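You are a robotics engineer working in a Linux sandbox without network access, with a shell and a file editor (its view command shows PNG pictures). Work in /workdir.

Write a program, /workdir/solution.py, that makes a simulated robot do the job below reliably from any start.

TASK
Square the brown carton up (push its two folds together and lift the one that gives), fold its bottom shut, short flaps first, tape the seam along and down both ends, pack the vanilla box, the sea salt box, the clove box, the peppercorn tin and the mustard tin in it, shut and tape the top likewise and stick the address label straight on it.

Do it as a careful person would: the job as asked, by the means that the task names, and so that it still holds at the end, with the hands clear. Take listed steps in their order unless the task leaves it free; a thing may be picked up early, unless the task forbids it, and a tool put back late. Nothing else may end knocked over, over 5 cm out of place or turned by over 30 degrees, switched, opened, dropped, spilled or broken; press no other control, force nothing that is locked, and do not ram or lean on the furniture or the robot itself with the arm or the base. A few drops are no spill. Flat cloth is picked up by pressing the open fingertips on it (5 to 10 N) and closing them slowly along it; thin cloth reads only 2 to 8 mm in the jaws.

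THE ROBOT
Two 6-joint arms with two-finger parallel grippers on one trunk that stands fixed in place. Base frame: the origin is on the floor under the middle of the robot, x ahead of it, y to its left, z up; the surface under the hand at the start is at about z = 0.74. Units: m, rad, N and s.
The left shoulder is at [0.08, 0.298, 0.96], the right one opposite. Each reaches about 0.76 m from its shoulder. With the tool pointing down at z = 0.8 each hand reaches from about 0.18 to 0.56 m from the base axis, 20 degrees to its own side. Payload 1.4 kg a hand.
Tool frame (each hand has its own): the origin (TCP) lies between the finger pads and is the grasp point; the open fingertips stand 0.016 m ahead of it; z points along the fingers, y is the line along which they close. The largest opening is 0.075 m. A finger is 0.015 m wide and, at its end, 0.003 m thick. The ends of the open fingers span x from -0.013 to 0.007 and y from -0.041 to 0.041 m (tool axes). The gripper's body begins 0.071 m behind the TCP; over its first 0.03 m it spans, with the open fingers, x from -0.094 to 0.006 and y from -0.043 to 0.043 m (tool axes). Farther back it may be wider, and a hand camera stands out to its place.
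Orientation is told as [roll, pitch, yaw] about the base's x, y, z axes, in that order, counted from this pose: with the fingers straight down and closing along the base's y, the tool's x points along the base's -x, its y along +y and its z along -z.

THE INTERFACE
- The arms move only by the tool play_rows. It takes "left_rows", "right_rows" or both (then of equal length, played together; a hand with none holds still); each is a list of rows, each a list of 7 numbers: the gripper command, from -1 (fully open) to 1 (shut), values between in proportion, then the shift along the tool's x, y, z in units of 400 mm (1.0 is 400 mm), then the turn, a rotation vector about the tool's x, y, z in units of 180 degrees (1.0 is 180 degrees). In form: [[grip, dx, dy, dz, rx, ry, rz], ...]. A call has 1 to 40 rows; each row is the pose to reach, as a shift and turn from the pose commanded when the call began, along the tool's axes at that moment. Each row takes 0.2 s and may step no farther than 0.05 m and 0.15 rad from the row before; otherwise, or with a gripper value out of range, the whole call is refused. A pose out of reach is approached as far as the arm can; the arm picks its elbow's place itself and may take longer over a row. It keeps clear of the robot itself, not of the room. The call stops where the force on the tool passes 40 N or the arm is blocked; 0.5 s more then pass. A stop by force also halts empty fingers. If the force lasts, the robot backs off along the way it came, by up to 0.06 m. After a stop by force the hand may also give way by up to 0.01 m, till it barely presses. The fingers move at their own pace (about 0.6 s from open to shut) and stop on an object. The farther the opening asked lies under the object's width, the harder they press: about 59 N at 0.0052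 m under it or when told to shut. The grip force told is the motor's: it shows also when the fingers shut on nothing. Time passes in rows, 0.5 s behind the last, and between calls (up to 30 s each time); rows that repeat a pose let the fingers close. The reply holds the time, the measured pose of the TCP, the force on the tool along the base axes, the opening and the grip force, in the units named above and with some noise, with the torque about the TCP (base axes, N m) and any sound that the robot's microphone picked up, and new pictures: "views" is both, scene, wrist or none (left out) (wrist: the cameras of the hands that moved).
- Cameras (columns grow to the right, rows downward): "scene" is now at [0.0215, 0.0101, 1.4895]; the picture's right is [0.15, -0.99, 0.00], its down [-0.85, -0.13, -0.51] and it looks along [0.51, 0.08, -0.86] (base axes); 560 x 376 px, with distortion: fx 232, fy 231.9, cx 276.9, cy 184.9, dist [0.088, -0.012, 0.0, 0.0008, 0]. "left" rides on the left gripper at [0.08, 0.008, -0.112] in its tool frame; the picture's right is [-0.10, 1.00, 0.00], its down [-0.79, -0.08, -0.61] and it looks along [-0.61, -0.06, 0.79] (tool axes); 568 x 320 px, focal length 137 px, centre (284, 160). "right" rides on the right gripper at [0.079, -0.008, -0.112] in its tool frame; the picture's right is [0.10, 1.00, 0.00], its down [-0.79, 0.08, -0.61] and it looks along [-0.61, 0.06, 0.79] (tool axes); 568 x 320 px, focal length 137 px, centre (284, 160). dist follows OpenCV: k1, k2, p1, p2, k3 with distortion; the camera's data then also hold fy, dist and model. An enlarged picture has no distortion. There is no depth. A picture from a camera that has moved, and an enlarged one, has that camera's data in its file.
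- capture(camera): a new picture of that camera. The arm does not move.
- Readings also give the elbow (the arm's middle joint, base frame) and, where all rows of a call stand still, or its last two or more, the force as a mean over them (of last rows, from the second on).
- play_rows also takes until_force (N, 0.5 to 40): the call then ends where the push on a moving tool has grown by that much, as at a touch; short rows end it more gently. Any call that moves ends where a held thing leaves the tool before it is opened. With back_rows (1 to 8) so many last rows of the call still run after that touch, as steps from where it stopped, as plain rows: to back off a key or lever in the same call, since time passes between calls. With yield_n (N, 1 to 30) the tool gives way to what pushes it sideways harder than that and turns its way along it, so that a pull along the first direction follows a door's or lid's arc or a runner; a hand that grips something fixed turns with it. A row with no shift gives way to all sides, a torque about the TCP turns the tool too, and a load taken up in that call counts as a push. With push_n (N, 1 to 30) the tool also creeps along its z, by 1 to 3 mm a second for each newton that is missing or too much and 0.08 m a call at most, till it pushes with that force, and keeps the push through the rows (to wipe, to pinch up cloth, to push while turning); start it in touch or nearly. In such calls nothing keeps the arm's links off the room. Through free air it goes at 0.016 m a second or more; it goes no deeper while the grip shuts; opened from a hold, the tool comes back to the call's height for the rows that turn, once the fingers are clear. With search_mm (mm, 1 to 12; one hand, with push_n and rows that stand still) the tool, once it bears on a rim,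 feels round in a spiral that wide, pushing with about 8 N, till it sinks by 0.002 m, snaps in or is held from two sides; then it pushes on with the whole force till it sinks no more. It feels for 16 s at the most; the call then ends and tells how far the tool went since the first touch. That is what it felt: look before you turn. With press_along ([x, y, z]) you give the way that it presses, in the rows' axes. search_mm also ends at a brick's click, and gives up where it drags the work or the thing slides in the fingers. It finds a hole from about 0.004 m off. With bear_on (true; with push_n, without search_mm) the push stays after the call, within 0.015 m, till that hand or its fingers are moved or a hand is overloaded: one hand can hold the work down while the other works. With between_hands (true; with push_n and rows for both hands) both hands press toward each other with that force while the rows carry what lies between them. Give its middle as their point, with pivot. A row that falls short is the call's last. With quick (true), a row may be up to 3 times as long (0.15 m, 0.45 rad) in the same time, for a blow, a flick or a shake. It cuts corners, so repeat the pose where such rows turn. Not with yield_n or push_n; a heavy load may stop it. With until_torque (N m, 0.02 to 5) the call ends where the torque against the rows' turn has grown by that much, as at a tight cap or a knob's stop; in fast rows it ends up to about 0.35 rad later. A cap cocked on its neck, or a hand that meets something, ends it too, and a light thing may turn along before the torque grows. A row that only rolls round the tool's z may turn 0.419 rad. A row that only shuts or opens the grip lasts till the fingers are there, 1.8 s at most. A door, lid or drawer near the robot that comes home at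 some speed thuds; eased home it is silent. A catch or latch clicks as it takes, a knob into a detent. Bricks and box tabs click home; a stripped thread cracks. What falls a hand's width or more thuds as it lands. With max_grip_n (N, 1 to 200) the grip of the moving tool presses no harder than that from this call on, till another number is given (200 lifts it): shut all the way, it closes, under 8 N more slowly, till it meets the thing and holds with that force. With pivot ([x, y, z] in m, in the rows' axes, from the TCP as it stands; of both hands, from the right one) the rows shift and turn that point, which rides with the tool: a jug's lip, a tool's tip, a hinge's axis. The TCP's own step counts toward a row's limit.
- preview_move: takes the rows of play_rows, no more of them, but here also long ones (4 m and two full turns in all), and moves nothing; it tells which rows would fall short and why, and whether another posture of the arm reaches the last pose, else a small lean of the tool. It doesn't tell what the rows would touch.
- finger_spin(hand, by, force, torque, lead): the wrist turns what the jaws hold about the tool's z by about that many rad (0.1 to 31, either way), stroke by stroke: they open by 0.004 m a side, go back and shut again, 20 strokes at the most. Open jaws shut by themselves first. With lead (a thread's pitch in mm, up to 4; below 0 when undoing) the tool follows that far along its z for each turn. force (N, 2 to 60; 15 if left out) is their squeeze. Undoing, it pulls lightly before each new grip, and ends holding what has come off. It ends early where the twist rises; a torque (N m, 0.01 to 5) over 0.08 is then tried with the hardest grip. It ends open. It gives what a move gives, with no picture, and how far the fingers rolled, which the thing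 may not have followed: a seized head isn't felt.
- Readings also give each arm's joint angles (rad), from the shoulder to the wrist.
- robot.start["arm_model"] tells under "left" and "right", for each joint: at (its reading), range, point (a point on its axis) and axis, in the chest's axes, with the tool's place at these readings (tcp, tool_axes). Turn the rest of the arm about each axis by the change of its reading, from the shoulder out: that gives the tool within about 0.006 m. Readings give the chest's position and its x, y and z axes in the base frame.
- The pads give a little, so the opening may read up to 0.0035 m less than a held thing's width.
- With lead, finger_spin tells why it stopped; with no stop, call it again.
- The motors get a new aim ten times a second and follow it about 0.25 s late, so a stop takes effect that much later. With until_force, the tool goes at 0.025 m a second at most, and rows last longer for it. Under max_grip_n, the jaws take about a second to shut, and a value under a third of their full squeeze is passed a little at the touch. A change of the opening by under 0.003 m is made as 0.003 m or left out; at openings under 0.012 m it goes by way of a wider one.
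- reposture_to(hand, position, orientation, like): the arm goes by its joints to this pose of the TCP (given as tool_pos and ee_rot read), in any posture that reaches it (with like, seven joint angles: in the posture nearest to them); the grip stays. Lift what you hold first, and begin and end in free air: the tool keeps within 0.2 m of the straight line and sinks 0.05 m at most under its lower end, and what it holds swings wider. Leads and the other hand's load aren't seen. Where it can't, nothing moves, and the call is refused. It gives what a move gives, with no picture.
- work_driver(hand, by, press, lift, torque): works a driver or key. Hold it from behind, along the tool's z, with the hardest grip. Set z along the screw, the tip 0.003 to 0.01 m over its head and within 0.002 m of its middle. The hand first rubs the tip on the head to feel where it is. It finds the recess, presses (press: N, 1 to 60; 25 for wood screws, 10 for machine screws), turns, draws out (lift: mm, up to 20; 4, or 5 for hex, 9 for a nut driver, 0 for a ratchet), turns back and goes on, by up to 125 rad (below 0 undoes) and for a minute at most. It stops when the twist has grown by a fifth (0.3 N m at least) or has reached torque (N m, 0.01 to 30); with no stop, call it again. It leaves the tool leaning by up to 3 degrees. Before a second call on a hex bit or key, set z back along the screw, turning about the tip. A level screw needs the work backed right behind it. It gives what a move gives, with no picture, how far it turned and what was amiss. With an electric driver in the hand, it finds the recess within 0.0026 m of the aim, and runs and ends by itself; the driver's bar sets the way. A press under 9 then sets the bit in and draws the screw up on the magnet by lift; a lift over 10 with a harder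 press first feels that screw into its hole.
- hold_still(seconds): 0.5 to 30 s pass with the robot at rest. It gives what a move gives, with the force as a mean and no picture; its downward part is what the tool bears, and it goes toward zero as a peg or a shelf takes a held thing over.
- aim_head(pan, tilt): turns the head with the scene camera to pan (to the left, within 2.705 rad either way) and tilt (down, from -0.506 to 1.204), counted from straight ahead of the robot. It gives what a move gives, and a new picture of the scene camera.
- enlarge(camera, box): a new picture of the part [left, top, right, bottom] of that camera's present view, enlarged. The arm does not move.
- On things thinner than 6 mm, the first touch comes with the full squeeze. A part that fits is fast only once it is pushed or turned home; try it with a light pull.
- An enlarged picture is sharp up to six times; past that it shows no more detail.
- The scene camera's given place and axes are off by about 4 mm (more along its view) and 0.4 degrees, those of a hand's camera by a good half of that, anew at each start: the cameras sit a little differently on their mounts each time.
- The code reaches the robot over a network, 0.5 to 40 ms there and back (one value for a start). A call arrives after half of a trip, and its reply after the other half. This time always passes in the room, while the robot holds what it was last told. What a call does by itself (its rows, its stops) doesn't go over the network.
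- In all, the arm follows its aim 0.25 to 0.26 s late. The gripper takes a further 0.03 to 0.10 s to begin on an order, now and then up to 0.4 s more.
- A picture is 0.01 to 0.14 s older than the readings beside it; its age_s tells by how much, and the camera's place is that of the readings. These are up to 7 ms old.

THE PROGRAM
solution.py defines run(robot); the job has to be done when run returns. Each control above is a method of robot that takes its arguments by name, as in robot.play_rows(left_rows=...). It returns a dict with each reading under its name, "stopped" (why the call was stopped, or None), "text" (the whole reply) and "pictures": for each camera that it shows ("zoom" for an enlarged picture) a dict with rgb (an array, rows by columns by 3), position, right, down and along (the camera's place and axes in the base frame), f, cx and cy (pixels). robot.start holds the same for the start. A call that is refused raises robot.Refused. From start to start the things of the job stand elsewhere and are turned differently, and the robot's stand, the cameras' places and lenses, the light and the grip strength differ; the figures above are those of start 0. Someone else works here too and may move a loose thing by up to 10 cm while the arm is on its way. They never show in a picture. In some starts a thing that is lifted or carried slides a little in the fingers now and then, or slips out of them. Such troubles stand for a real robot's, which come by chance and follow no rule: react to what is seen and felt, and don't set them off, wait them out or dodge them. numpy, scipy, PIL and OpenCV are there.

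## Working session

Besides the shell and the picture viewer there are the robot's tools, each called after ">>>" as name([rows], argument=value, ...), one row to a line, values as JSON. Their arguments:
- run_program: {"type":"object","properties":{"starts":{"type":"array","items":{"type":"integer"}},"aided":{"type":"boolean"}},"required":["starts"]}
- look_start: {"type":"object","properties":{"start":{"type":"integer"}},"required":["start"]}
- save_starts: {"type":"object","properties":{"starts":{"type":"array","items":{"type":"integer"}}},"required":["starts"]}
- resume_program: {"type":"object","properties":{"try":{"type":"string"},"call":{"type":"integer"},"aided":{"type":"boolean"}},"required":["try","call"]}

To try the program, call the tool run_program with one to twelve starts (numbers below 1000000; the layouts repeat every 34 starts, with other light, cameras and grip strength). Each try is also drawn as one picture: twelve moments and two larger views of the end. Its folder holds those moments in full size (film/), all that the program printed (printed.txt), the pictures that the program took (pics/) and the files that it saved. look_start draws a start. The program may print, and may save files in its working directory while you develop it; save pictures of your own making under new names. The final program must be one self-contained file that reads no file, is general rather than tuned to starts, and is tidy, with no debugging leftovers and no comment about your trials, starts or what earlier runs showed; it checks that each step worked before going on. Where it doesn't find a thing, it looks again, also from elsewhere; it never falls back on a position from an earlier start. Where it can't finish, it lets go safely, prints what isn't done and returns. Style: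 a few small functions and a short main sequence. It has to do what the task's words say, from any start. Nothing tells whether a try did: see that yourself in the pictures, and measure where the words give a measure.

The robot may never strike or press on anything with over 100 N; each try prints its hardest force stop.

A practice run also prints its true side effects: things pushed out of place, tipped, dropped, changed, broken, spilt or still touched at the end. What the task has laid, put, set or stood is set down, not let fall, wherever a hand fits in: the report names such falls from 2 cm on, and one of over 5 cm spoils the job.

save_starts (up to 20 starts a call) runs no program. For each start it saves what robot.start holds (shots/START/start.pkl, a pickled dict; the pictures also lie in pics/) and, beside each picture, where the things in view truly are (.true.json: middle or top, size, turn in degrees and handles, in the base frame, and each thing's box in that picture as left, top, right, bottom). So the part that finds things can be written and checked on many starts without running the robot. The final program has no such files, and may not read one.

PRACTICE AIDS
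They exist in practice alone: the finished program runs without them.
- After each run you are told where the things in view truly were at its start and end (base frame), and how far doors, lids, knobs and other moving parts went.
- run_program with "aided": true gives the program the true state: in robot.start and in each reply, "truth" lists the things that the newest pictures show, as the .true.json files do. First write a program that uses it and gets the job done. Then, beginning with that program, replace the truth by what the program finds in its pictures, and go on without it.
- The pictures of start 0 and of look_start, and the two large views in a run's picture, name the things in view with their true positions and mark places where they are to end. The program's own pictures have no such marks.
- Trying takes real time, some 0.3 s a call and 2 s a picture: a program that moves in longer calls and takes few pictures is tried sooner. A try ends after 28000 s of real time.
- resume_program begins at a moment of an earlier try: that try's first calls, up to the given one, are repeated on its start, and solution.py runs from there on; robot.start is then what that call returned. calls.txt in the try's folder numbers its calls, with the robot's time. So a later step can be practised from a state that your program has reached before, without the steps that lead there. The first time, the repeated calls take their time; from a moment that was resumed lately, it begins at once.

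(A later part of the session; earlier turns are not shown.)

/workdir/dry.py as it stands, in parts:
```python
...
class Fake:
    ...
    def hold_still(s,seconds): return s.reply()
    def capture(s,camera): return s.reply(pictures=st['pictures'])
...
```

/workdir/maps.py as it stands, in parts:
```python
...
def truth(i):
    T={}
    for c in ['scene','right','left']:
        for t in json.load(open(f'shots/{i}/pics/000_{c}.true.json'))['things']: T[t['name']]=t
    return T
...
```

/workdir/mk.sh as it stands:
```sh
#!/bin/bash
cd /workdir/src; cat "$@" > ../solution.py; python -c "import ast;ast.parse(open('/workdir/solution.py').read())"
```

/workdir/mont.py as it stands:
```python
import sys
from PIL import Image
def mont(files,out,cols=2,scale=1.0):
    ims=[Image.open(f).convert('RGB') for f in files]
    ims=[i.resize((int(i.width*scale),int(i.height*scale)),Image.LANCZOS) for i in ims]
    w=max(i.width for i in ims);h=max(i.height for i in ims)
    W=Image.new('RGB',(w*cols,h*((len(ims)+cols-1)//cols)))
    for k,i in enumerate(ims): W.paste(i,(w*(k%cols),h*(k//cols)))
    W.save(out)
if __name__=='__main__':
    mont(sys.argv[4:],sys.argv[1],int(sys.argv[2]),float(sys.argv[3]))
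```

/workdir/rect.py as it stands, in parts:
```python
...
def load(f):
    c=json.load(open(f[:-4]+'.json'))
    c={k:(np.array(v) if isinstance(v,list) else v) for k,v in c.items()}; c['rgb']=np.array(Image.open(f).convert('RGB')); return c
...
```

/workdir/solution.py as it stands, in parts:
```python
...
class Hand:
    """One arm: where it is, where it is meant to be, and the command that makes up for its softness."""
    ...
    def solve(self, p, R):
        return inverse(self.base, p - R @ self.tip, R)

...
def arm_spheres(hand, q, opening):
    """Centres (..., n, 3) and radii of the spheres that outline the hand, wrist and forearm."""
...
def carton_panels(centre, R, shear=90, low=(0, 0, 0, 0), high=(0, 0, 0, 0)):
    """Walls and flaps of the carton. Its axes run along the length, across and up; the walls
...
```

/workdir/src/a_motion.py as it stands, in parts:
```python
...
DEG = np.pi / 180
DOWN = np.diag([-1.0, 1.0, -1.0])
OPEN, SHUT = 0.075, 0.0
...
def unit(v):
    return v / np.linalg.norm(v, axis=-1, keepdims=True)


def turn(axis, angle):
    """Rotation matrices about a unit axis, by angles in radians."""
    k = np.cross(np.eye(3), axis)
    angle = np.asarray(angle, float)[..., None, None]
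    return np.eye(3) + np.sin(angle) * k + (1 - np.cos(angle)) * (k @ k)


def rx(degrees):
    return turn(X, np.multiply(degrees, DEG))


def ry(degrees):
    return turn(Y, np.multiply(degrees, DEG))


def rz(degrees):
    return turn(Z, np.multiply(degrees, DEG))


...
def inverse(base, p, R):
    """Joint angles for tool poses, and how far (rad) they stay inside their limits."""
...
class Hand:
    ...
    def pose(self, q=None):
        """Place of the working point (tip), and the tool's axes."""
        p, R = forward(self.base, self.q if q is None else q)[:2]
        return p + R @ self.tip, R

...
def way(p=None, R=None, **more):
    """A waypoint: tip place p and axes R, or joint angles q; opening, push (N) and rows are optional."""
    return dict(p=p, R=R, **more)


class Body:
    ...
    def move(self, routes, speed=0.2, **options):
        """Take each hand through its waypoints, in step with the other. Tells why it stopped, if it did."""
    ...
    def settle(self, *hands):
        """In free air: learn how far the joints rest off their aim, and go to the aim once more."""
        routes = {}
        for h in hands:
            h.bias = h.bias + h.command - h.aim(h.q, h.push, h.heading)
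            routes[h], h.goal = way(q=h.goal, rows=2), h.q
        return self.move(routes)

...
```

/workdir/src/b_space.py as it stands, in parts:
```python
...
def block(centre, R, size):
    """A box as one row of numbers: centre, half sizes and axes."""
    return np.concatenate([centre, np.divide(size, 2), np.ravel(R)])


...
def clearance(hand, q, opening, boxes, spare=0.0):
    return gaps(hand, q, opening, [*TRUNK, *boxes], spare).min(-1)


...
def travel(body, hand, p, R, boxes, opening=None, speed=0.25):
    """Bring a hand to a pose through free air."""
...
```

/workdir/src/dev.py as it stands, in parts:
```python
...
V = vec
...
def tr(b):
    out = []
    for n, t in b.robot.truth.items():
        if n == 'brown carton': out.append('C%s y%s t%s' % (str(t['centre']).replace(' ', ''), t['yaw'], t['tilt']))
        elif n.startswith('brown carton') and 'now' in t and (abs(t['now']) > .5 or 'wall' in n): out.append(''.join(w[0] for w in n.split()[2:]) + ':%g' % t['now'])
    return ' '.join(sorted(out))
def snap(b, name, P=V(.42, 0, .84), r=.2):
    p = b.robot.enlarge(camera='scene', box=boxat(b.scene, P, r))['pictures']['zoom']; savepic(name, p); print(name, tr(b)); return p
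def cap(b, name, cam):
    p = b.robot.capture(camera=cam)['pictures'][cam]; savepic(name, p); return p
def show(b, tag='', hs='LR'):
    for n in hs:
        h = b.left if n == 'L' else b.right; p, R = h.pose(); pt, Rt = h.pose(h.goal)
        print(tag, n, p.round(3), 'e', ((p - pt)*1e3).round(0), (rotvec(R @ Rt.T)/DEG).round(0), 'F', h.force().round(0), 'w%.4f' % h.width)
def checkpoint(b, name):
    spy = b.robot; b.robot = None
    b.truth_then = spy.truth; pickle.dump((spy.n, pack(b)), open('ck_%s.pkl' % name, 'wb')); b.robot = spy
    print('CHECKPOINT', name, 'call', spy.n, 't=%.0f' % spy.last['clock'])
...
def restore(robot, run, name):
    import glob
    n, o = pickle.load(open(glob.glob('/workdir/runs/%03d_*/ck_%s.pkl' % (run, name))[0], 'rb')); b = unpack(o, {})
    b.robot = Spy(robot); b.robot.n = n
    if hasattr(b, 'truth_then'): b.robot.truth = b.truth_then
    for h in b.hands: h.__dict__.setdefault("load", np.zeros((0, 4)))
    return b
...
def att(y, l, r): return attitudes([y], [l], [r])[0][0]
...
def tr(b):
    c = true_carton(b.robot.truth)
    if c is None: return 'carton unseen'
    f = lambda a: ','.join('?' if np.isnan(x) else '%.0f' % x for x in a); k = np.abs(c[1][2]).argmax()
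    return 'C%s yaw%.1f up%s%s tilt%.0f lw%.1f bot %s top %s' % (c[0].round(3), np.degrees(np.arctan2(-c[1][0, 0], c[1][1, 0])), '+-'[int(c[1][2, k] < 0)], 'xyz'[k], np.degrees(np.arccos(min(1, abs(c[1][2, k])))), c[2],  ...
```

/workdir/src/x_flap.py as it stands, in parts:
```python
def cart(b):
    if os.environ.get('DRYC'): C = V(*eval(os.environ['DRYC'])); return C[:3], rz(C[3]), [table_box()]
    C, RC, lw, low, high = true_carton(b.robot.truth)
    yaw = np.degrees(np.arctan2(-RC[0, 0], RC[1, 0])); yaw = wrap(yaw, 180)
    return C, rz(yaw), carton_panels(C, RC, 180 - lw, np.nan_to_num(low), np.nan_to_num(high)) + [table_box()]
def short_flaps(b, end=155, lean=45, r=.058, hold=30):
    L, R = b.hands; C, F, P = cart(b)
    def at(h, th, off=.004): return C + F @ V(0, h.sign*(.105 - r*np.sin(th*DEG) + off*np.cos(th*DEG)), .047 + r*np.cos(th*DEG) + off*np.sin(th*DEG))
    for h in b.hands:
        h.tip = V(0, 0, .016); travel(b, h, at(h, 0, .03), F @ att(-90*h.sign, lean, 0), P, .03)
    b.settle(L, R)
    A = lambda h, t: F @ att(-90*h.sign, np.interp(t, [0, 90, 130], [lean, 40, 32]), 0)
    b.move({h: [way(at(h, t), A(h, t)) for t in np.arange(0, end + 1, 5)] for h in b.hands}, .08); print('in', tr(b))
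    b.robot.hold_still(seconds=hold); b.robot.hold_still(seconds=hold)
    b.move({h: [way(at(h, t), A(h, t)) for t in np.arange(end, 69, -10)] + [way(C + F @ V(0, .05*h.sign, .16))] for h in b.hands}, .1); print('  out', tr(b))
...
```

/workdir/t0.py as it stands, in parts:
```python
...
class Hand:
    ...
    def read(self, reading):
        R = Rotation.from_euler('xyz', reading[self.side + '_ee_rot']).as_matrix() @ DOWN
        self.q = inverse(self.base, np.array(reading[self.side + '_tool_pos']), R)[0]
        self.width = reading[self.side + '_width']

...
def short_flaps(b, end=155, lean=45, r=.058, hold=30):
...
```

View /workdir/pics/a.png

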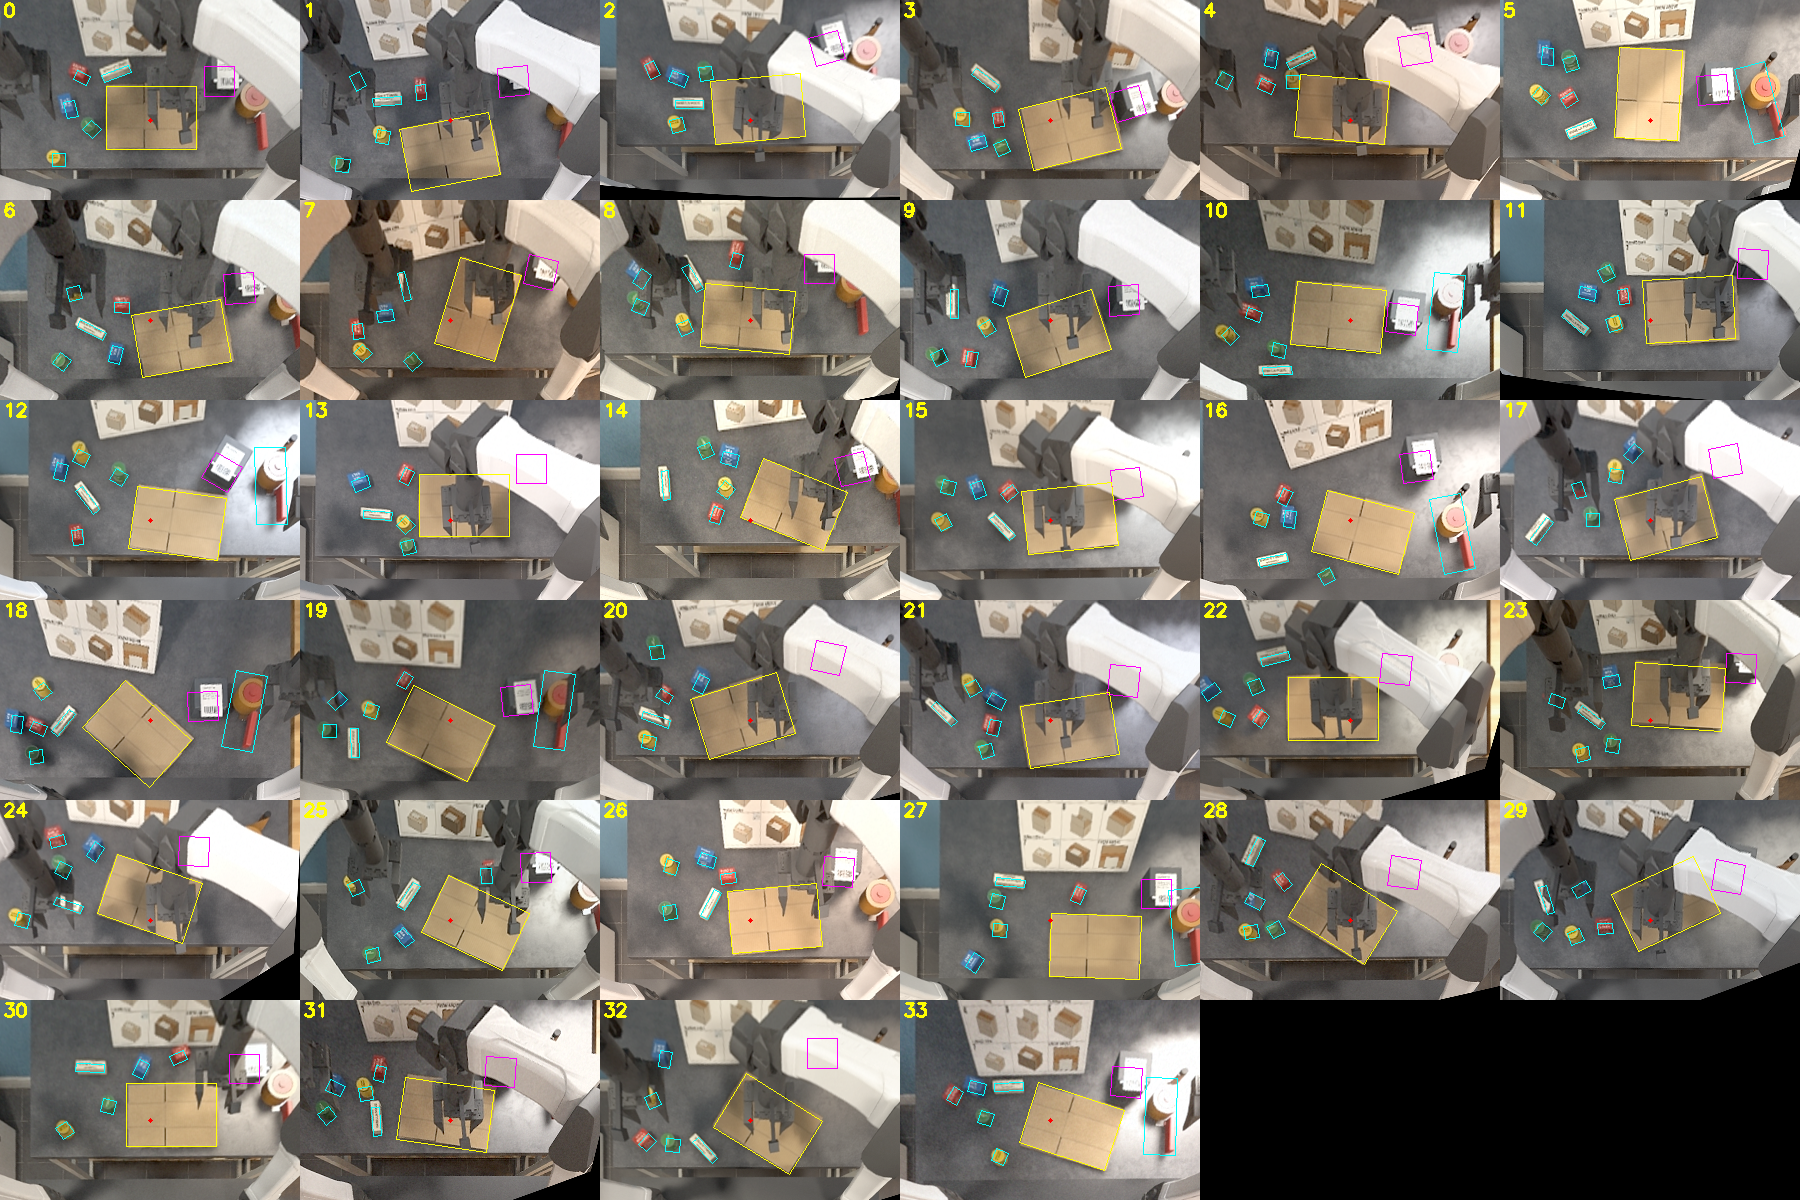

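```bash
cd /workdir && cat > src/x_pack.py <<'EOF'
TABLE = .74
class Thing:
    def __init__(self, name, size, centre, yaw):
        self.name, self.size, self.centre, self.yaw = name, np.array(size, float), np.array(centre, float), yaw
        self.round = name.endswith('tin')
    def box(self): return block(self.centre, rz(self.yaw), self.size)
def grid(*axes): return np.stack(np.meshgrid(*axes, indexing='ij'), -1).reshape(-1, len(axes))
def rate(hand, tcp, R, opening, boxes, enough=.015):
    """tcp (n, k, 3), R (n, k, 3, 3): paths; score of each"""
    q, margin = inverse(hand.base, tcp, R); margin = margin.min(1)
    score = np.full(len(q), -np.inf); ok = margin > .02; room = np.zeros(len(q))
    if ok.any():
        room[ok] = clearance(hand, q[ok], opening, boxes).min(1)
        score[ok] = 100*np.minimum(room[ok], enough) + 200*np.minimum(room[ok] - .004, 0) + 2*np.minimum(margin[ok], .25)
    return score, q, room, margin
def grip(thing, side, lean):
    G = rz(side) @ ry(-lean) @ DOWN
    return G, V(0, 0, max(thing.size[2]/2 - .008, .023 - thing.size[2]/2)), thing.size[1 - side//90]
def take_options(hand, thing, side, lean, boxes, slack):
    G, tcp, width = grip(thing, side, lean)
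    g = grid(np.arange(0, 360, 10) if thing.round else (0, 180), [0] if thing.round else slack, slack)
    frames = rz(thing.yaw + g[:, 0] + g[:, 1]) @ turn(rz(side) @ X, g[:, 2]*DEG); R = frames @ G
    p = thing.centre + tcp + np.abs(np.sin(g[:, 2:]*DEG))*.01*Z
    path = np.stack([p + .03*Z - .04*R[:, :, 2], p], 1)
    score, q, room, margin = rate(hand, path, R[:, None], min(OPEN, width + .03), boxes)
    score -= ((g[:, 1:]/14)**2).sum(1) + 60*max(0, width - .05)
    i = score.argmax(); return score[i], q[i], (g[i], room[i].round(3), margin[i].round(2))
def slot_options(hand, thing, side, lean, centre, F, boxes):
    G, tcp, width = grip(thing, side, lean)
    g = grid((-105, -90, -75, 75, 90, 105) if thing.round else (-90, 90), np.arange(-18, 19, 6), np.arange(-18, 19, 6), (0, 15, 30))
    frames = F @ rx(g[:, 1]) @ ry(g[:, 2]) @ rz(g[:, 0] - side*thing.round)
    rest = centre + (np.abs(frames[:, 2]) @ thing.size/2)[:, None]*Z
    t = np.array([1, .7, .4, .15, 0]); across = unit(np.cross(centre - hand.base, Z))
    R = turn(across, g[:, 3:]*t**2*DEG) @ frames[:, None]
    path = rest[:, None] + .19*t[:, None]*Z + R @ tcp
    score, q, room, margin = rate(hand, path, R @ G, width + .012, boxes)
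    score -= ((g[:, 1:3]/25)**2).sum(1) + g[:, 3]/200
    i = score.argmax(); return score[i], q[i], (g[i], room[i].round(3), margin[i].round(2))
SLOTS = {'sea salt box': (-.028, 0), 'peppercorn tin': (-.028, -.066), 'mustard tin': (-.028, .066), 'vanilla box': (.033, .035), 'clove box': (.032, -.062)}
def things(b):
    if not hasattr(b, 'things'): b.things = {}
    for n in SLOTS:
        t = b.robot.truth.get(n)
        if t: b.things[n] = Thing(n, t['size'], t['centre'], t['yaw'])
    return b.things
def plan_pack(b, name, C, F, P):
    th = things(b)[name]; others = [t.box() for n, t in b.things.items() if n != name]; best = []
    for h in b.hands:
        for lean in range(-40, 51, 10):
            a = take_options(h, th, 0, lean, P + others, [0])
            if a[0] == -np.inf: continue
            c = slot_options(h, th, 0, lean, V(*(C + F @ V(*SLOTS[name], 0))[:2], TABLE + .007), F, P[:-1])
            best.append((a[0] + c[0], h, lean, a, c))
    if not best: return None
    s, h, lean, a, c = max(best, key=lambda x: x[0]); print(name, h.side, 'lean', lean, 'score %.1f' % s, a[2], c[2])
    return (h, lean, a[1], c[1]) if s > -5 else None
def outline(thing, G, tcp):
    return np.column_stack([(grid(*[(-1, 0, 1)]*3)*thing.size/2 - tcp) @ G, np.full(27, .002)])
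def pack(b, name, spread=(0, 0, 0, 0)):
    C, F, P = cart(b); plan = plan_pack(b, name, C, F, P)
    if not plan: return print('no plan', name)
    h, lean, take, put = plan; th = b.things[name]; G, tcp, width = grip(th, 0, lean); h.tip = np.zeros(3)
    boxes = P + [t.box() for n, t in b.things.items()]
    travel(b, h, *h.pose(take[0]), boxes, min(OPEN, width + .03)); b.settle(h)
    b.move({h: [way(*h.pose(take[1])), way(opening=0, rows=4)]}, .08); print(' width', h.width)
    b.move({h: way(*h.pose(take[0]))}, .1); h.load = outline(th, G, tcp)
    boxes = P + [t.box() for n, t in b.things.items() if n != name]
    travel(b, h, *h.pose(put[0]), boxes); b.settle(h)
    b.move({h: [way(q=q) for q in put[1:]]}, .08); show(b, hs=h.side[0].upper()); snap(b, 'in_' + name[:3], C + .05*Z, .15); t = b.robot.truth.get(name, {}); print('  held', t.get('centre'), t.get('tilt'))
    h.load = np.zeros((0, 4))
    b.move({h: [way(opening=width + .012, rows=3)] + [way(q=q) for q in put[-2::-1]]}, .12)
    cap(b, 'w_' + name[:3], h.side); t = b.robot.truth.get(name, {}); print('  laid', (F.T @ (V(*t['centre']) - C)).round(3) if t else None, t.get('tilt'), tr(b)[:32])
def rest(b, h, P):
    h.tip = np.zeros(3); travel(b, h, V(.3, .33*h.sign, 1.05), att(0, 45, 0), P)
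def spread(b, end=56, r=.06):
    L, R = b.hands; C, F, P = cart(b)
    def at(h, th, off=.005): return C + F @ V(0, h.sign*(.105 + r*np.sin(th*DEG) - off*np.cos(th*DEG)), .047 + r*np.cos(th*DEG) + off*np.sin(th*DEG))
    A = F @ att(0, 25, 0)
    for h in b.hands:
        h.tip = V(0, 0, .016); travel(b, h, at(h, 0, .025) + .035*Z, A, P, 0)
    b.settle(L, R)
    b.move({h: [way(at(h, 0, .025))] + [way(at(h, t), push=F @ V(0, h.sign*np.cos(t*DEG), -np.sin(t*DEG))*min(2, t/10)) for t in np.arange(0, end + 1, 8)] for h in b.hands}, .06); print('in', tr(b))
    b.robot.hold_still(seconds=10)
    b.move({h: [way(at(h, t), push=(0, 0, 0)) for t in np.arange(end, 10, -10)] + [way(at(h, 10) + .04*Z)] for h in b.hands}, .1); snap(b, 'spread', C + .05*Z)
EOF
cat > src/e12.py <<'EOF'
def run(robot):
    b = restore(robot, 42, 't2'); L, R = b.hands
    print(list(things(b)))
    b.move({h: way(h.pose()[0] + V(0, .02*h.sign, .1)) for h in b.hands})
    spread(b)
    for h in b.hands: rest(b, h, cart(b)[2])
    b.robot.capture(camera='scene'); checkpoint(b, 'spread')
    for n in SLOTS: pack(b, n)
    checkpoint(b, 'packed')
EOF
./mk.sh a_motion.py b_space.py dev.py x_flap.py x_spin.py x_gun.py x_tape.py x_turn.py x_pack.py e12.py && time DRY=1 W=.05 python dry.py 30 2>&1 | tail -30
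```

```text
['sea salt box', 'peppercorn tin', 'mustard tin', 'vanilla box', 'clove box']
Traceback (most recent call last):
  File "/workdir/dry.py", line 40, in <module>
    G['run'](f); print('DRY OK t=%.0f'%f.t)
    ~~~~~~~~^^^
  File "/workdir/solution.py", line 749, in run
    b.move({h: way(h.pose()[0] + V(0, .02*h.sign, .1)) for h in b.hands})
    ~~~~~~^^^^^^^^^^^^^^^^^^^^^^^^^^^^^^^^^^^^^^^^^^^^^^^^^^^^^^^^^^^^^^^
  File "/workdir/solution.py", line 190, in move
    states[h] += self.steps(h, states[h][-1], points[h], count)
                 ~~~~~~~~~~^^^^^^^^^^^^^^^^^^^^^^^^^^^^^^^^^^^^
  File "/workdir/solution.py", line 165, in steps
    raise Failed('the %s hand cannot reach %s' % (hand.side, p1.round(3)))
<run_path>.Failed: the left hand cannot reach [0.428 0.18  0.919]
real	0m0.893s
user	0m0.481s
sys	0m0.152s
```

```bash
cd /workdir && cat > src/e12.py <<'EOF'
def run(robot):
    b = restore(robot, 42, 't2'); L, R = b.hands
    print(list(things(b)))
    spread(b)
    for h in b.hands: rest(b, h, cart(b)[2])
    b.robot.capture(camera='scene'); print(tr(b)); checkpoint(b, 'spread')
EOF
cat > m.sh <<'EOF'
#!/bin/bash
cd /workdir; ./mk.sh a_motion.py b_space.py dev.py $(cd src; ls x_*.py) $1
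EOF
chmod +x m.sh; ./m.sh e12.py && time DRY=1 W=.05 python dry.py 30 2>&1 | tail -30
```

```text
['sea salt box', 'peppercorn tin', 'mustard tin', 'vanilla box', 'clove box']
in 
spread 

Traceback (most recent call last):
  File "/workdir/dry.py", line 40, in <module>
    G['run'](f); print('DRY OK t=%.0f'%f.t)
    ~~~~~~~~^^^
  File "/workdir/solution.py", line 795, in run
    b.robot.capture(camera='scene'); print(tr(b)); checkpoint(b, 'spread')
                                                   ~~~~~~~~~~^^^^^^^^^^^^^
  File "/workdir/solution.py", line 431, in checkpoint
    b.truth_then = spy.truth; pickle.dump((spy.n, pack(b)), open('ck_%s.pkl' % name, 'wb')); b.robot = spy
                                                  ~~~~^^^
TypeError: pack() missing 1 required positional argument: 'name'
real	0m2.606s
user	0m1.345s
sys	0m0.100s
```

```bash
cd /workdir && sed -i 's/\bunpack(/_thaw(/g; s/\bpack(/_freeze(/g' src/dev.py && ./m.sh e12.py && DRY=1 W=.05 python dry.py 30 2>&1 | tail -3
```

```text
CHECKPOINT spread call 167 t=22
DRY OK t=22
```

>>> resume_program(try="042_start30", call=157, aided=true)

```text
start 30: the program ran to its end; ended at 477 s after 10 calls; force stops 0; side effects: none; picture: runs/043_start30/film.png
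truly, at the start (base frame, m): brown carton middle [0.441, -0.007, 0.742], turned -90.0 degrees; vanilla box middle [0.63, 0.241, 0.753], turned 88.0 degrees; brown carton inside top [0.396, -0.007, 0.818], turned -90.0 degrees; sea salt box middle [0.624, 0.038, 0.76], turned -25.0 degrees; clove box middle [0.67, -0.112, 0.758], turned -67.0 degrees; peppercorn tin middle [0.475, 0.169, 0.76], turned 166.0 degrees; mustard tin middle [0.38, 0.342, 0.76], turned 124.0 degrees; address label middle [0.6, -0.375, 0.815], turned -90.0 degrees; brown carton back bottom flap middle [0.352, -0.157, 0.751], turned to 0.0 degrees (shut 90.0, open 0.0); brown carton back wall middle [0.441, -0.157, 0.751], turned to 178.0 degrees (shut 90.0, open 0.0); brown carton back top flap middle [0.529, -0.157, 0.751], turned to 0.0 degrees (shut 90.0, open 0.0); brown carton front bottom flap middle [0.352, -0.007, 0.742], turned to 0.0 degrees (shut 90.0, open 0.0); brown carton left bottom flap middle [0.356, 0.023, 0.748], turned to 0.0 degrees (shut 90.0, open 0.0); brown carton left wall middle [0.441, 0.023, 0.748], turned to 2.0 degrees (shut 90.0, open 0.0); brown carton left top flap middle [0.526, 0.023, 0.748], turned to 0.0 degrees (shut 90.0, open 0.0); label feeder middle [0.626, -0.375, 0.777], turned -90.0 degrees
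truly, at the end (base frame, m): brown carton middle [0.5, 0.024, 0.792], turned -90.0 degrees; vanilla box middle [0.63, 0.241, 0.753], turned 88.0 degrees; sea salt box middle [0.626, 0.042, 0.76], turned -30.0 degrees; clove box middle [0.67, -0.112, 0.758], turned -67.0 degrees; peppercorn tin middle [0.466, 0.419, 0.76], turned 167.0 degrees; mustard tin middle [0.38, 0.342, 0.76], turned 124.0 degrees; address label middle [0.6, -0.375, 0.815], turned -90.0 degrees; brown carton left top flap middle [0.423, 0.143, 0.875], turned to -21.5 degrees (shut 90.0, open 0.0); red tape gun middle [0.382, -0.463, 0.769], turned 55.0 degrees; brown carton right top flap middle [0.422, -0.097, 0.875], turned to -18.0 degrees (shut 90.0, open 0.0); brown carton left wall middle [0.424, 0.129, 0.792], turned to 87.9 degrees (shut 90.0, open 0.0); brown carton back top flap middle [0.346, 0.02, 0.881], turned to 0.4 degrees (shut 90.0, open 0.0); brown carton right wall middle [0.422, -0.085, 0.792], turned to 87.9 degrees (shut 90.0, open 0.0); brown carton front top flap middle [0.499, 0.024, 0.881], turned to 0.7 degrees (shut 90.0, open 0.0); brown carton back wall middle [0.346, 0.02, 0.792], turned to 92.1 degrees (shut 90.0, open 0.0); brown carton left bottom flap middle [0.425, 0.091, 0.746], turned to 89.8 degrees (shut 90.0, open 0.0)
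truly, parts that move: brown carton back bottom flap turns from 90 (shut) to 0 (open) degrees: 0 at the start, 0 to 90.3 on the way, 90 at the end; brown carton back wall turns from 90 (shut) to 0 (open) degrees: 178 at the start, 92.1 to 178 on the way, 92.1 at the end; brown carton back top flap turns from 90 (shut) to 0 (open) degrees: 0 at the start, -0.1 to 0.5 on the way, 0.4 at the end; brown carton front bottom flap turns from 90 (shut) to 0 (open) degrees: 0 at the start, 0 to 90.3 on the way, 90.1 at the end; brown carton left bottom flap turns from 90 (shut) to 0 (open) degrees: 0 at the start, 0 to 90 on the way, 89.8 at the end; brown carton left wall turns from 90 (shut) to 0 (open) degrees: 2 at the start, 2 to 87.9 on the way, 87.9 at the end; brown carton left top flap turns from 90 (shut) to 0 (open) degrees: 0 at the start, -40.5 to 0 on the way, -21.5 at the end; brown carton front top flap turns from 90 (shut) to 0 (open) degrees: 1.1 at the start, 0.7 to 1.1 on the way, 0.7 at the end
['sea salt box', 'peppercorn tin', 'mustard tin', 'vanilla box', 'clove box']
in C[0.424 0.026 0.792] yaw-0.2 up+z tilt0 lw87.9 bot ?,90,?,90 top 1,-40,0,-33
spread C[0.423 0.025 0.793] yaw-0.5 up+z tilt0 lw87.9 bot ?,90,?,90 top 1,-22,0,-18
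C[0.423 0.025 0.793] yaw-0.5 up+z tilt0 lw87.9 bot ?,90,?,? top 1,-22,0,-18
CHECKPOINT spread call 167 t=477
```

```bash
cd /workdir && cat > src/e12.py <<'EOF'
def run(robot):
    b = restore(robot, 43, 'spread'); L, R = b.hands
    for n in SLOTS:
        t=time.time(); pack(b, n); print(round(time.time()-t,1))
    checkpoint(b, 'packed')
EOF
./m.sh e12.py && DRY=1 W=.05 python dry.py 30 2>&1 | grep -v '^$'| tail -40
```

```text
sea salt box left lean 40 score -7.1 (array([0, 0, 0]), np.float64(-0.011), np.float64(0.57)) (array([-90,   0,   0,   0]), np.float64(-0.01), np.float64(0.67))
no plan sea salt box
0.2
peppercorn tin left lean 40 score 2.9 (array([130,   0,   0]), np.float64(0.016), np.float64(0.42)) (array([-105,   -6,   12,    0]), np.float64(0.01), np.float64(0.2))
 width 0.05
in_pep 
  held [0.466, 0.419, 0.76] 0
  laid [ 0.039  0.395 -0.033] 0 
2.6
mustard tin left lean 0 score 1.0 (array([140,   0,   0]), np.float64(0.016), np.float64(0.39)) (array([-90,  18,  12,  30]), np.float64(0.003), np.float64(0.03))
 width 0.05
in_mus 
  held [0.38, 0.342, 0.76] 0
  laid [-0.046  0.317 -0.033] 0 
3.4
no plan vanilla box
0.0
no plan clove box
0.0
CHECKPOINT packed call 188 t=40
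DRY OK t=40
```

```bash
cd /workdir && cat > t.py <<'EOF'
import runpy,pickle,numpy as np
globals().update(runpy.run_path('solution.py'))
st=pickle.load(open('shots/30/start.pkl','rb')); L=Hand('left',st)
TH={'salt':('sea salt box',(.066,.046,.04)),'tin':('x tin',(.053,.053,.04)),'van':('vanilla box',(.115,.032,.026)),'clove':('clove box',(.06,.042,.036))}
for (cx,cy,psi,sp,spl) in ((.42,.025,0,-20,0),(.42,.025,0,-35,0),(.42,.08,0,-35,0),(.39,.04,0,-35,0),(.39,.04,-15,-35,0),(.39,.04,15,-35,0),(.42,.025,0,-50,0),(.42,.025,0,0,0)):
    C=V(cx,cy,.7925);F=rz(psi);P=carton_panels(C,F@rz(90),90,(90,)*4,(spl,sp,spl,sp)); print(cx,cy,psi,sp)
    for k,x,y in (('salt',-.028,0),('tin',-.028,-.066),('tin',-.028,.066),('van',.033,.035),('clove',.032,-.062)):
        th=Thing(TH[k][0],TH[k][1],(0,0,0),0); out=[]
        for lean in range(-30,51,10):
            s=slot_options(L,th,0,lean,V(*(C+F@V(x,y,0))[:2],.747),F,P); out.append('%3.0f'%(s[2][1]*1e3) if s[0]>-np.inf else '  -')
        print('   %5s %6.3f %6.3f'%(k,x,y),*out)
EOF
python t.py
```

```text
0.42 0.025 0 -20
    salt -0.028  0.000  -3   4   6   9  14   9   2  -7 -10
     tin -0.028 -0.066   6   7   9   7  10   9  10  10   8
     tin -0.028  0.066   2  -1  -0   3   2  -1   3   0  -7
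     van  0.033  0.035   6   6   9  12  11  -8  -8  -6 -10
   clove  0.032 -0.062 -38 -17 -12  -3   7  12  11  11   8
0.42 0.025 0 -35
    salt -0.028  0.000  -3   4   6   9   8  13   8  -9  -7
     tin -0.028 -0.066   6   9   9   7  11  10  10  10   8
     tin -0.028  0.066   3   1   4   4   8  -1   3   0  -5
     van  0.033  0.035   6  11   9  11  11   7  -4  -6  -7
   clove  0.032 -0.062 -38 -13 -12   0   7  12  11  11   8
0.42 0.08 0 -35
    salt -0.028  0.000  -2   9  12  14  14  13   8  -9  -7
     tin -0.028 -0.066   6   9   9   7  11  10  10   9   8
     tin -0.028  0.066   6   7   4   9   8   3   3   6   5
     van  0.033  0.035   6  11   9  11  11   7  -4  -6  -7
   clove  0.032 -0.062   2   7  -4   0   7  12  11  11   8
0.39 0.04 0 -35
    salt -0.028  0.000  -3   9  12  14  14  14   8  -9  -7
     tin -0.028 -0.066   6   7  10   7  11  10  11  10   8
     tin -0.028  0.066   6   8   4   4   8   3   3   1  -5
     van  0.033  0.035   6  11   9  11  11   7  -4  -6  -7
   clove  0.032 -0.062 -25 -13 -11   0   7  12  11  11   8
0.39 0.04 -15 -35
    salt -0.028  0.000  -2   9  14  14  13  13   7  -9  -7
     tin -0.028 -0.066   6   9   8  11  11  10  10   9   8
     tin -0.028  0.066   5   7   4   6   8   4   7   6   4
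     van  0.033  0.035   6  11   9  11  11  10  15   2  -8
   clove  0.032 -0.062   2   7   9   8   7  12  11  11   8
0.39 0.04 15 -35
    salt -0.028  0.000  -3   9  13  14  14  14   8  -9  -7
     tin -0.028 -0.066 -19 -11 -12   1  11  10  11  10   8
     tin -0.028  0.066   4   9   7   5   8  -4  -4  -4  -5
     van  0.033  0.035   6  11   9  11  11   7  -4  -6  -7
   clove  0.032 -0.062   - -13 -11   0   7  12  11  11   8
0.42 0.025 0 -50
    salt -0.028  0.000  -3   4   6   9   9   7  14  -6  -7
     tin -0.028 -0.066   6   9   9   7  11  10  10  10   8
     tin -0.028  0.066   3   8   6   6   9   5   3   0  -5
     van  0.033  0.035   6  11   9  11  16  16  -4  -8  -9
   clove  0.032 -0.062 -38 -12  -3   0   7  12  11  11   8
0.42 0.025 0 0
    salt -0.028  0.000  -3   4   5   7   4   6  -5  -6  -6
     tin -0.028 -0.066   6   7  10  -5  -4  11  11  10   8
     tin -0.028  0.066  -3  -3  -3  -4  -3  -5  -8  -4  -6
     van  0.033  0.035   6   3   7  10  -6  -5  -5  -5  -5
   clove  0.032 -0.062 -38 -21 -14  -8  -2  12  11   9   8
```

```bash
cd /workdir && cat > t.py <<'EOF'
import runpy,pickle,numpy as np
globals().update(runpy.run_path('solution.py'))
st=pickle.load(open('shots/30/start.pkl','rb')); L=Hand('left',st); L.tip=V(.005,0,.016)
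for cx,cy in ((.42,0),(.36,0)):
  print(cx,cy); print('gam  ',*['%9d'%g for g in range(-60,61,10)])
  for psi in range(-180,180,15):
    out=[]
    for gam in range(-60,61,10):
        R0=ry(psi)@rx(-90)@DOWN@ry(gam); t=np.linspace(0,1,7); R=ry(90*t)@R0
        p=np.array([[cx,cy+.1085,z] for z in (.85,.905,.905,.905,.905,.905,.83)])
        q,m=L.solve(p,R); c,r=arm_spheres(L,q,.04)
        wallgap=(c[...,1]-r-(cy+.1085)).min()
        out.append('%3.0f/%3.0f/%1.0f'%(((c[0,:,2]-r).min()-.74)*1e3,((c[-1,:,2]-r).min()-.74)*1e3,min(9,m.min()*20)) if m.min()>0 and np.abs(np.diff(q,axis=0)).max()<1 and wallgap>-.006 else '        -')
    print('%4d '%psi,*out)
EOF
python t.py | grep -v -- '^ *-*[0-9]* *\(  *-\)\{13\}$'
```

```text
0.42 0
gam         -60       -50       -40       -30       -20       -10         0        10        20        30        40        50        60
-150          -         -         -         -         -         -         -  73/ 23/2         -         -         -         -         -
-135          -         -         -         -         -         -         -  61/ 30/2         -         -         -         -         -
  15          -         -         -  60/ 43/1  54/ 22/3  49/  2/3         -         -         -         -         -         -         -
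  30          -  75/ 69/6  66/ 56/8  56/ 38/9  46/ 19/6  35/  2/3         -         -         -         -         -         -         -
  45          -         -  70/ 50/1  56/ 36/3  41/ 21/5  26/  6/3         -         -         -         -         -         -         -
  60          -         -         -         -         -  22/ 15/3         -         -         -         -         -         -         -
0.36 0
gam         -60       -50       -40       -30       -20       -10         0        10        20        30        40        50        60
-135          -         -         -         -         -         -         -  61/ 30/2         -         -         -         -         -
-120          -         -         -         -         -         -         -  51/ 39/2         -         -         -         -         -
  15          -         -         -         -         -  49/  2/0         -         -         -         -         -         -         -
  30          -  75/ 69/3  66/ 56/4  56/ 38/5  46/ 19/6  35/  2/3         -         -         -         -         -         -         -
  45          -  83/ 63/3  70/ 50/5  56/ 36/7  41/ 21/6  26/  6/3         -         -         -         -         -         -         -
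  60          -         -         -  58/ 36/2  39/ 26/4  22/ 15/3         -         -         -         -         -         -         -
  75          -         -         -         -         -  22/ 29/2         -         -         -         -         -         -         -
```

```bash
cd /workdir && python - <<'EOF'
s=open('src/x_pack.py').read()
a=s.index('def slot_options'); b=s.index('def things')
s=s[:a]+'''def slot_options(hand, thing, side, lean, entry, final, F, boxes):
    G, tcp, width = grip(thing, side, lean)
    g = grid((-100, -90, -80, 80, 90, 100) if thing.round else (-90, 90), (-12, -6, 0, 6, 12), np.arange(-18, 19, 6), (0, 15, 30))
    frames = F @ rx(g[:, 1]) @ ry(g[:, 2]) @ rz(g[:, 0] - side*thing.round)
    t = np.array([1, .7, .4, .15, .02, 0, .15]); across = unit(np.cross(entry - hand.base, Z))
    rest = np.array([entry]*5 + [final]*2) + (np.abs(frames[:, 2]) @ thing.size/2)[:, None, None]*Z
    R = turn(across, g[:, 3:]*t**2*DEG) @ frames[:, None]
    path = rest + .19*t[:, None]*Z + R @ tcp
    score, q, room, margin = rate(hand, path, R @ G, width + .008, boxes)
    score -= ((g[:, 1:3]/25)**2).sum(1) + g[:, 3]/200
    i = score.argmax(); return score[i], q[i], (g[i], room[i].round(3), margin[i].round(2))
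SLOTS = {'peppercorn tin': ((-.02, -.05), (-.033, -.071)), 'mustard tin': ((-.02, .005), (-.033, -.015)), 'sea salt box': ((-.025, .057), (-.033, .052)),
         'clove box': ((.033, -.048), (.034, -.068)), 'vanilla box': ((.034, .032), (.036, .032))}
'''+s[b:]
s=s.replace("V(*(C + F @ V(*SLOTS[name], 0))[:2], TABLE + .007), F","*[V(*(C + F @ V(*xy, 0))[:2], TABLE + .008) for xy in SLOTS[name]], F")
s=s.replace("for q in put[1:]]","for q in put[1:6]]").replace("[way(opening=width + .012, rows=3)] + [way(q=q) for q in put[-2::-1]]","[way(opening=width + .008, rows=3)] + [way(q=q) for q in put[[6, 2, 1, 0]]]")
open('src/x_pack.py','w').write(s)
EOF
cat > src/e12.py <<'EOF'
def run(robot):
    b = restore(robot, 43, 'spread'); L, R = b.hands
    SLOTS['mustard tin'] = SLOTS['sea salt box']
    for n in ('peppercorn tin', 'mustard tin'): pack(b, n)
    checkpoint(b, 'packed')
    short_flaps(b, end=146, hold=15)
    checkpoint(b, 'short')
EOF
./m.sh e12.py && DRY=1 W=.05 python dry.py 30 2>&1 | grep -v '^$'| tail -40
```

```text
peppercorn tin left lean 40 score 2.5 (array([130,   0,   0]), np.float64(0.016), np.float64(0.42)) (array([-100,    0,   12,   15]), np.float64(0.005), np.float64(0.63))
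 width 0.05
in_pep 
  held [0.466, 0.419, 0.76] 0
  laid [ 0.039  0.395 -0.033] 0 
mustard tin left lean 0 score 1.4 (array([140,   0,   0]), np.float64(0.016), np.float64(0.39)) (array([-80,  12,  12,  30]), np.float64(0.003), np.float64(0.08))
 width 0.05
in_mus 
  held [0.38, 0.342, 0.76] 0
  laid [-0.046  0.317 -0.033] 0 
CHECKPOINT packed call 187 t=39
in 
  out 
CHECKPOINT short call 194 t=55
DRY OK t=55
```

```bash
cd /workdir && python - <<'EOF'
s=open('src/x_flap.py').read()
s=s.replace("def short_flaps(b, end=155, lean=45, r=.058, hold=30):","def short_flaps(b, end=155, lean=45, r=.058, hold=30, start=0):").replace("travel(b, h, at(h, 0, .03), F @ att(-90*h.sign, lean, 0), P, .03)","travel(b, h, at(h, start, .025), F @ att(-90*h.sign, lean, 0), P, .03)").replace("np.arange(0, end + 1, 5)","np.arange(start, end + 1, 5)")
open('src/x_flap.py','w').write(s)
EOF
sed -i 's/end=146, hold=15)/end=146, hold=15, start=-25); snap(b, "short")/' src/e12.py; ./m.sh e12.py && DRY=1 W=.05 python dry.py 30 2>&1 | tail -1
```

```text
DRY OK t=57
```

>>> resume_program(try="043_start30", call=167, aided=true)

```text
start 30: the program ran to its end; ended at 574 s after 28 calls; force stops 0; side effects: none; picture: runs/044_start30/film.png
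truly, at the start (base frame, m): brown carton middle [0.441, -0.007, 0.742], turned -90.0 degrees; vanilla box middle [0.63, 0.241, 0.753], turned 88.0 degrees; brown carton inside top [0.396, -0.007, 0.818], turned -90.0 degrees; sea salt box middle [0.624, 0.038, 0.76], turned -25.0 degrees; clove box middle [0.67, -0.112, 0.758], turned -67.0 degrees; peppercorn tin middle [0.475, 0.169, 0.76], turned 166.0 degrees; mustard tin middle [0.38, 0.342, 0.76], turned 124.0 degrees; address label middle [0.6, -0.375, 0.815], turned -90.0 degrees; brown carton back bottom flap middle [0.352, -0.157, 0.751], turned to 0.0 degrees (shut 90.0, open 0.0); brown carton back wall middle [0.441, -0.157, 0.751], turned to 178.0 degrees (shut 90.0, open 0.0); brown carton back top flap middle [0.529, -0.157, 0.751], turned to 0.0 degrees (shut 90.0, open 0.0); brown carton front bottom flap middle [0.352, -0.007, 0.742], turned to 0.0 degrees (shut 90.0, open 0.0); brown carton left bottom flap middle [0.356, 0.023, 0.748], turned to 0.0 degrees (shut 90.0, open 0.0); brown carton left wall middle [0.441, 0.023, 0.748], turned to 2.0 degrees (shut 90.0, open 0.0); brown carton left top flap middle [0.526, 0.023, 0.748], turned to 0.0 degrees (shut 90.0, open 0.0); label feeder middle [0.626, -0.375, 0.777], turned -90.0 degrees
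truly, at the end (base frame, m): brown carton middle [0.503, 0.019, 0.792], turned -93.0 degrees; vanilla box middle [0.63, 0.241, 0.753], turned 88.0 degrees; brown carton inside top [0.427, 0.023, 0.748], turned -93.0 degrees; sea salt box middle [0.626, 0.042, 0.76], turned -30.0 degrees; clove box middle [0.67, -0.112, 0.758], turned -67.0 degrees; peppercorn tin middle [0.391, -0.042, 0.767], turned 128.0 degrees; mustard tin middle [0.418, 0.073, 0.767], turned 137.0 degrees; address label middle [0.6, -0.375, 0.815], turned -90.0 degrees; brown carton left top flap middle [0.431, 0.089, 0.846], turned to 79.8 degrees (shut 90.0, open 0.0); brown carton right top flap middle [0.422, -0.049, 0.846], turned to 79.8 degrees (shut 90.0, open 0.0); brown carton back top flap middle [0.35, 0.021, 0.881], turned to 0.4 degrees (shut 90.0, open 0.0); brown carton front top flap middle [0.502, 0.019, 0.881], turned to 1.3 degrees (shut 90.0, open 0.0); brown carton left wall middle [0.431, 0.127, 0.792], turned to 87.9 degrees (shut 90.0, open 0.0); brown carton right wall middle [0.422, -0.087, 0.792], turned to 87.9 degrees (shut 90.0, open 0.0); brown carton back wall middle [0.349, 0.021, 0.792], turned to 92.1 degrees (shut 90.0, open 0.0); brown carton left bottom flap middle [0.431, 0.088, 0.745], turned to 89.7 degrees (shut 90.0, open 0.0)
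truly, parts that move: brown carton back bottom flap turns from 90 (shut) to 0 (open) degrees: 0 at the start, 0 to 90 on the way, 90 at the end; brown carton back wall turns from 90 (shut) to 0 (open) degrees: 178 at the start, 92.1 to 178 on the way, 92.1 at the end; brown carton back top flap turns from 90 (shut) to 0 (open) degrees: 0 at the start, 0 to 0.4 on the way, 0.4 at the end; brown carton front bottom flap turns from 90 (shut) to 0 (open) degrees: 0 at the start, 0 to 90.1 on the way, 90 at the end; brown carton left bottom flap turns from 90 (shut) to 0 (open) degrees: 0 at the start, 0 to 89.8 on the way, 89.7 at the end; brown carton left wall turns from 90 (shut) to 0 (open) degrees: 2 at the start, 2 to 87.9 on the way, 87.9 at the end; brown carton left top flap turns from 90 (shut) to 0 (open) degrees: 0 at the start, -40.5 to 132.1 on the way, 79.8 at the end; brown carton right wall turns from 90 (shut) to 0 (open) degrees: 87.9 at the start, 87.9 to 87.9 on the way, 87.9 at the end
peppercorn tin left lean 40 score 2.5 (array([130,   0,   0]), np.float64(0.016), np.float64(0.42)) (array([-100,    0,   12,   15]), np.float64(0.005), np.float64(0.63))
 width 0.0518
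 L [ 0.395 -0.049  0.788] e [ 3. -3.  2.] [-0. -0.  0.] F [-1. -2. -3.] w0.0518
in_pep C[0.424 0.025 0.793] yaw-1.6 up+z tilt0 lw87.9 bot 90,90,?,90 top 1,?,0,-18
  held [0.393, -0.041, 0.772] 11
  laid [-0.031 -0.066 -0.026] 0 C[0.425 0.024 0.792] yaw-1.4 up+
mustard tin left lean 0 score 1.4 (array([140,   0,   0]), np.float64(0.016), np.float64(0.39)) (array([-80,  12,  12,  30]), np.float64(0.003), np.float64(0.07))
 width 0.0514
 L [0.416 0.067 0.809] e [20. -7. 19.] [-3. -5.  1.] F [-2.  2. -6.] w0.0514
in_mus C[0.425 0.023 0.794] yaw-1.6 up+z tilt1 lw87.9 bot 90,90,?,90 top -1,-21,0,?
  held [0.418, 0.071, 0.795] 10
  laid [-0.009  0.049 -0.025] 0 C[0.427 0.023 0.792] yaw-2.6 up+
CHECKPOINT packed call 187 t=524
in C[0.426 0.023 0.792] yaw-2.6 up+z tilt0 lw87.9 bot 90,90,?,90 top ?,132,?,130
  out C[0.426 0.023 0.792] yaw-2.7 up+z tilt0 lw87.9 bot ?,90,?,? top 1,80,0,80
short C[0.426 0.023 0.792] yaw-2.7 up+z tilt0 lw87.9 bot ?,90,?,? top 1,80,0,80
CHECKPOINT short call 195 t=574
```

```bash
cd /workdir; cd runs/044_start30 && python ../../mont.py m.png 2 1 in_pep.png in_mus.png w_mus.png short.png
```

```text
(no output)
```

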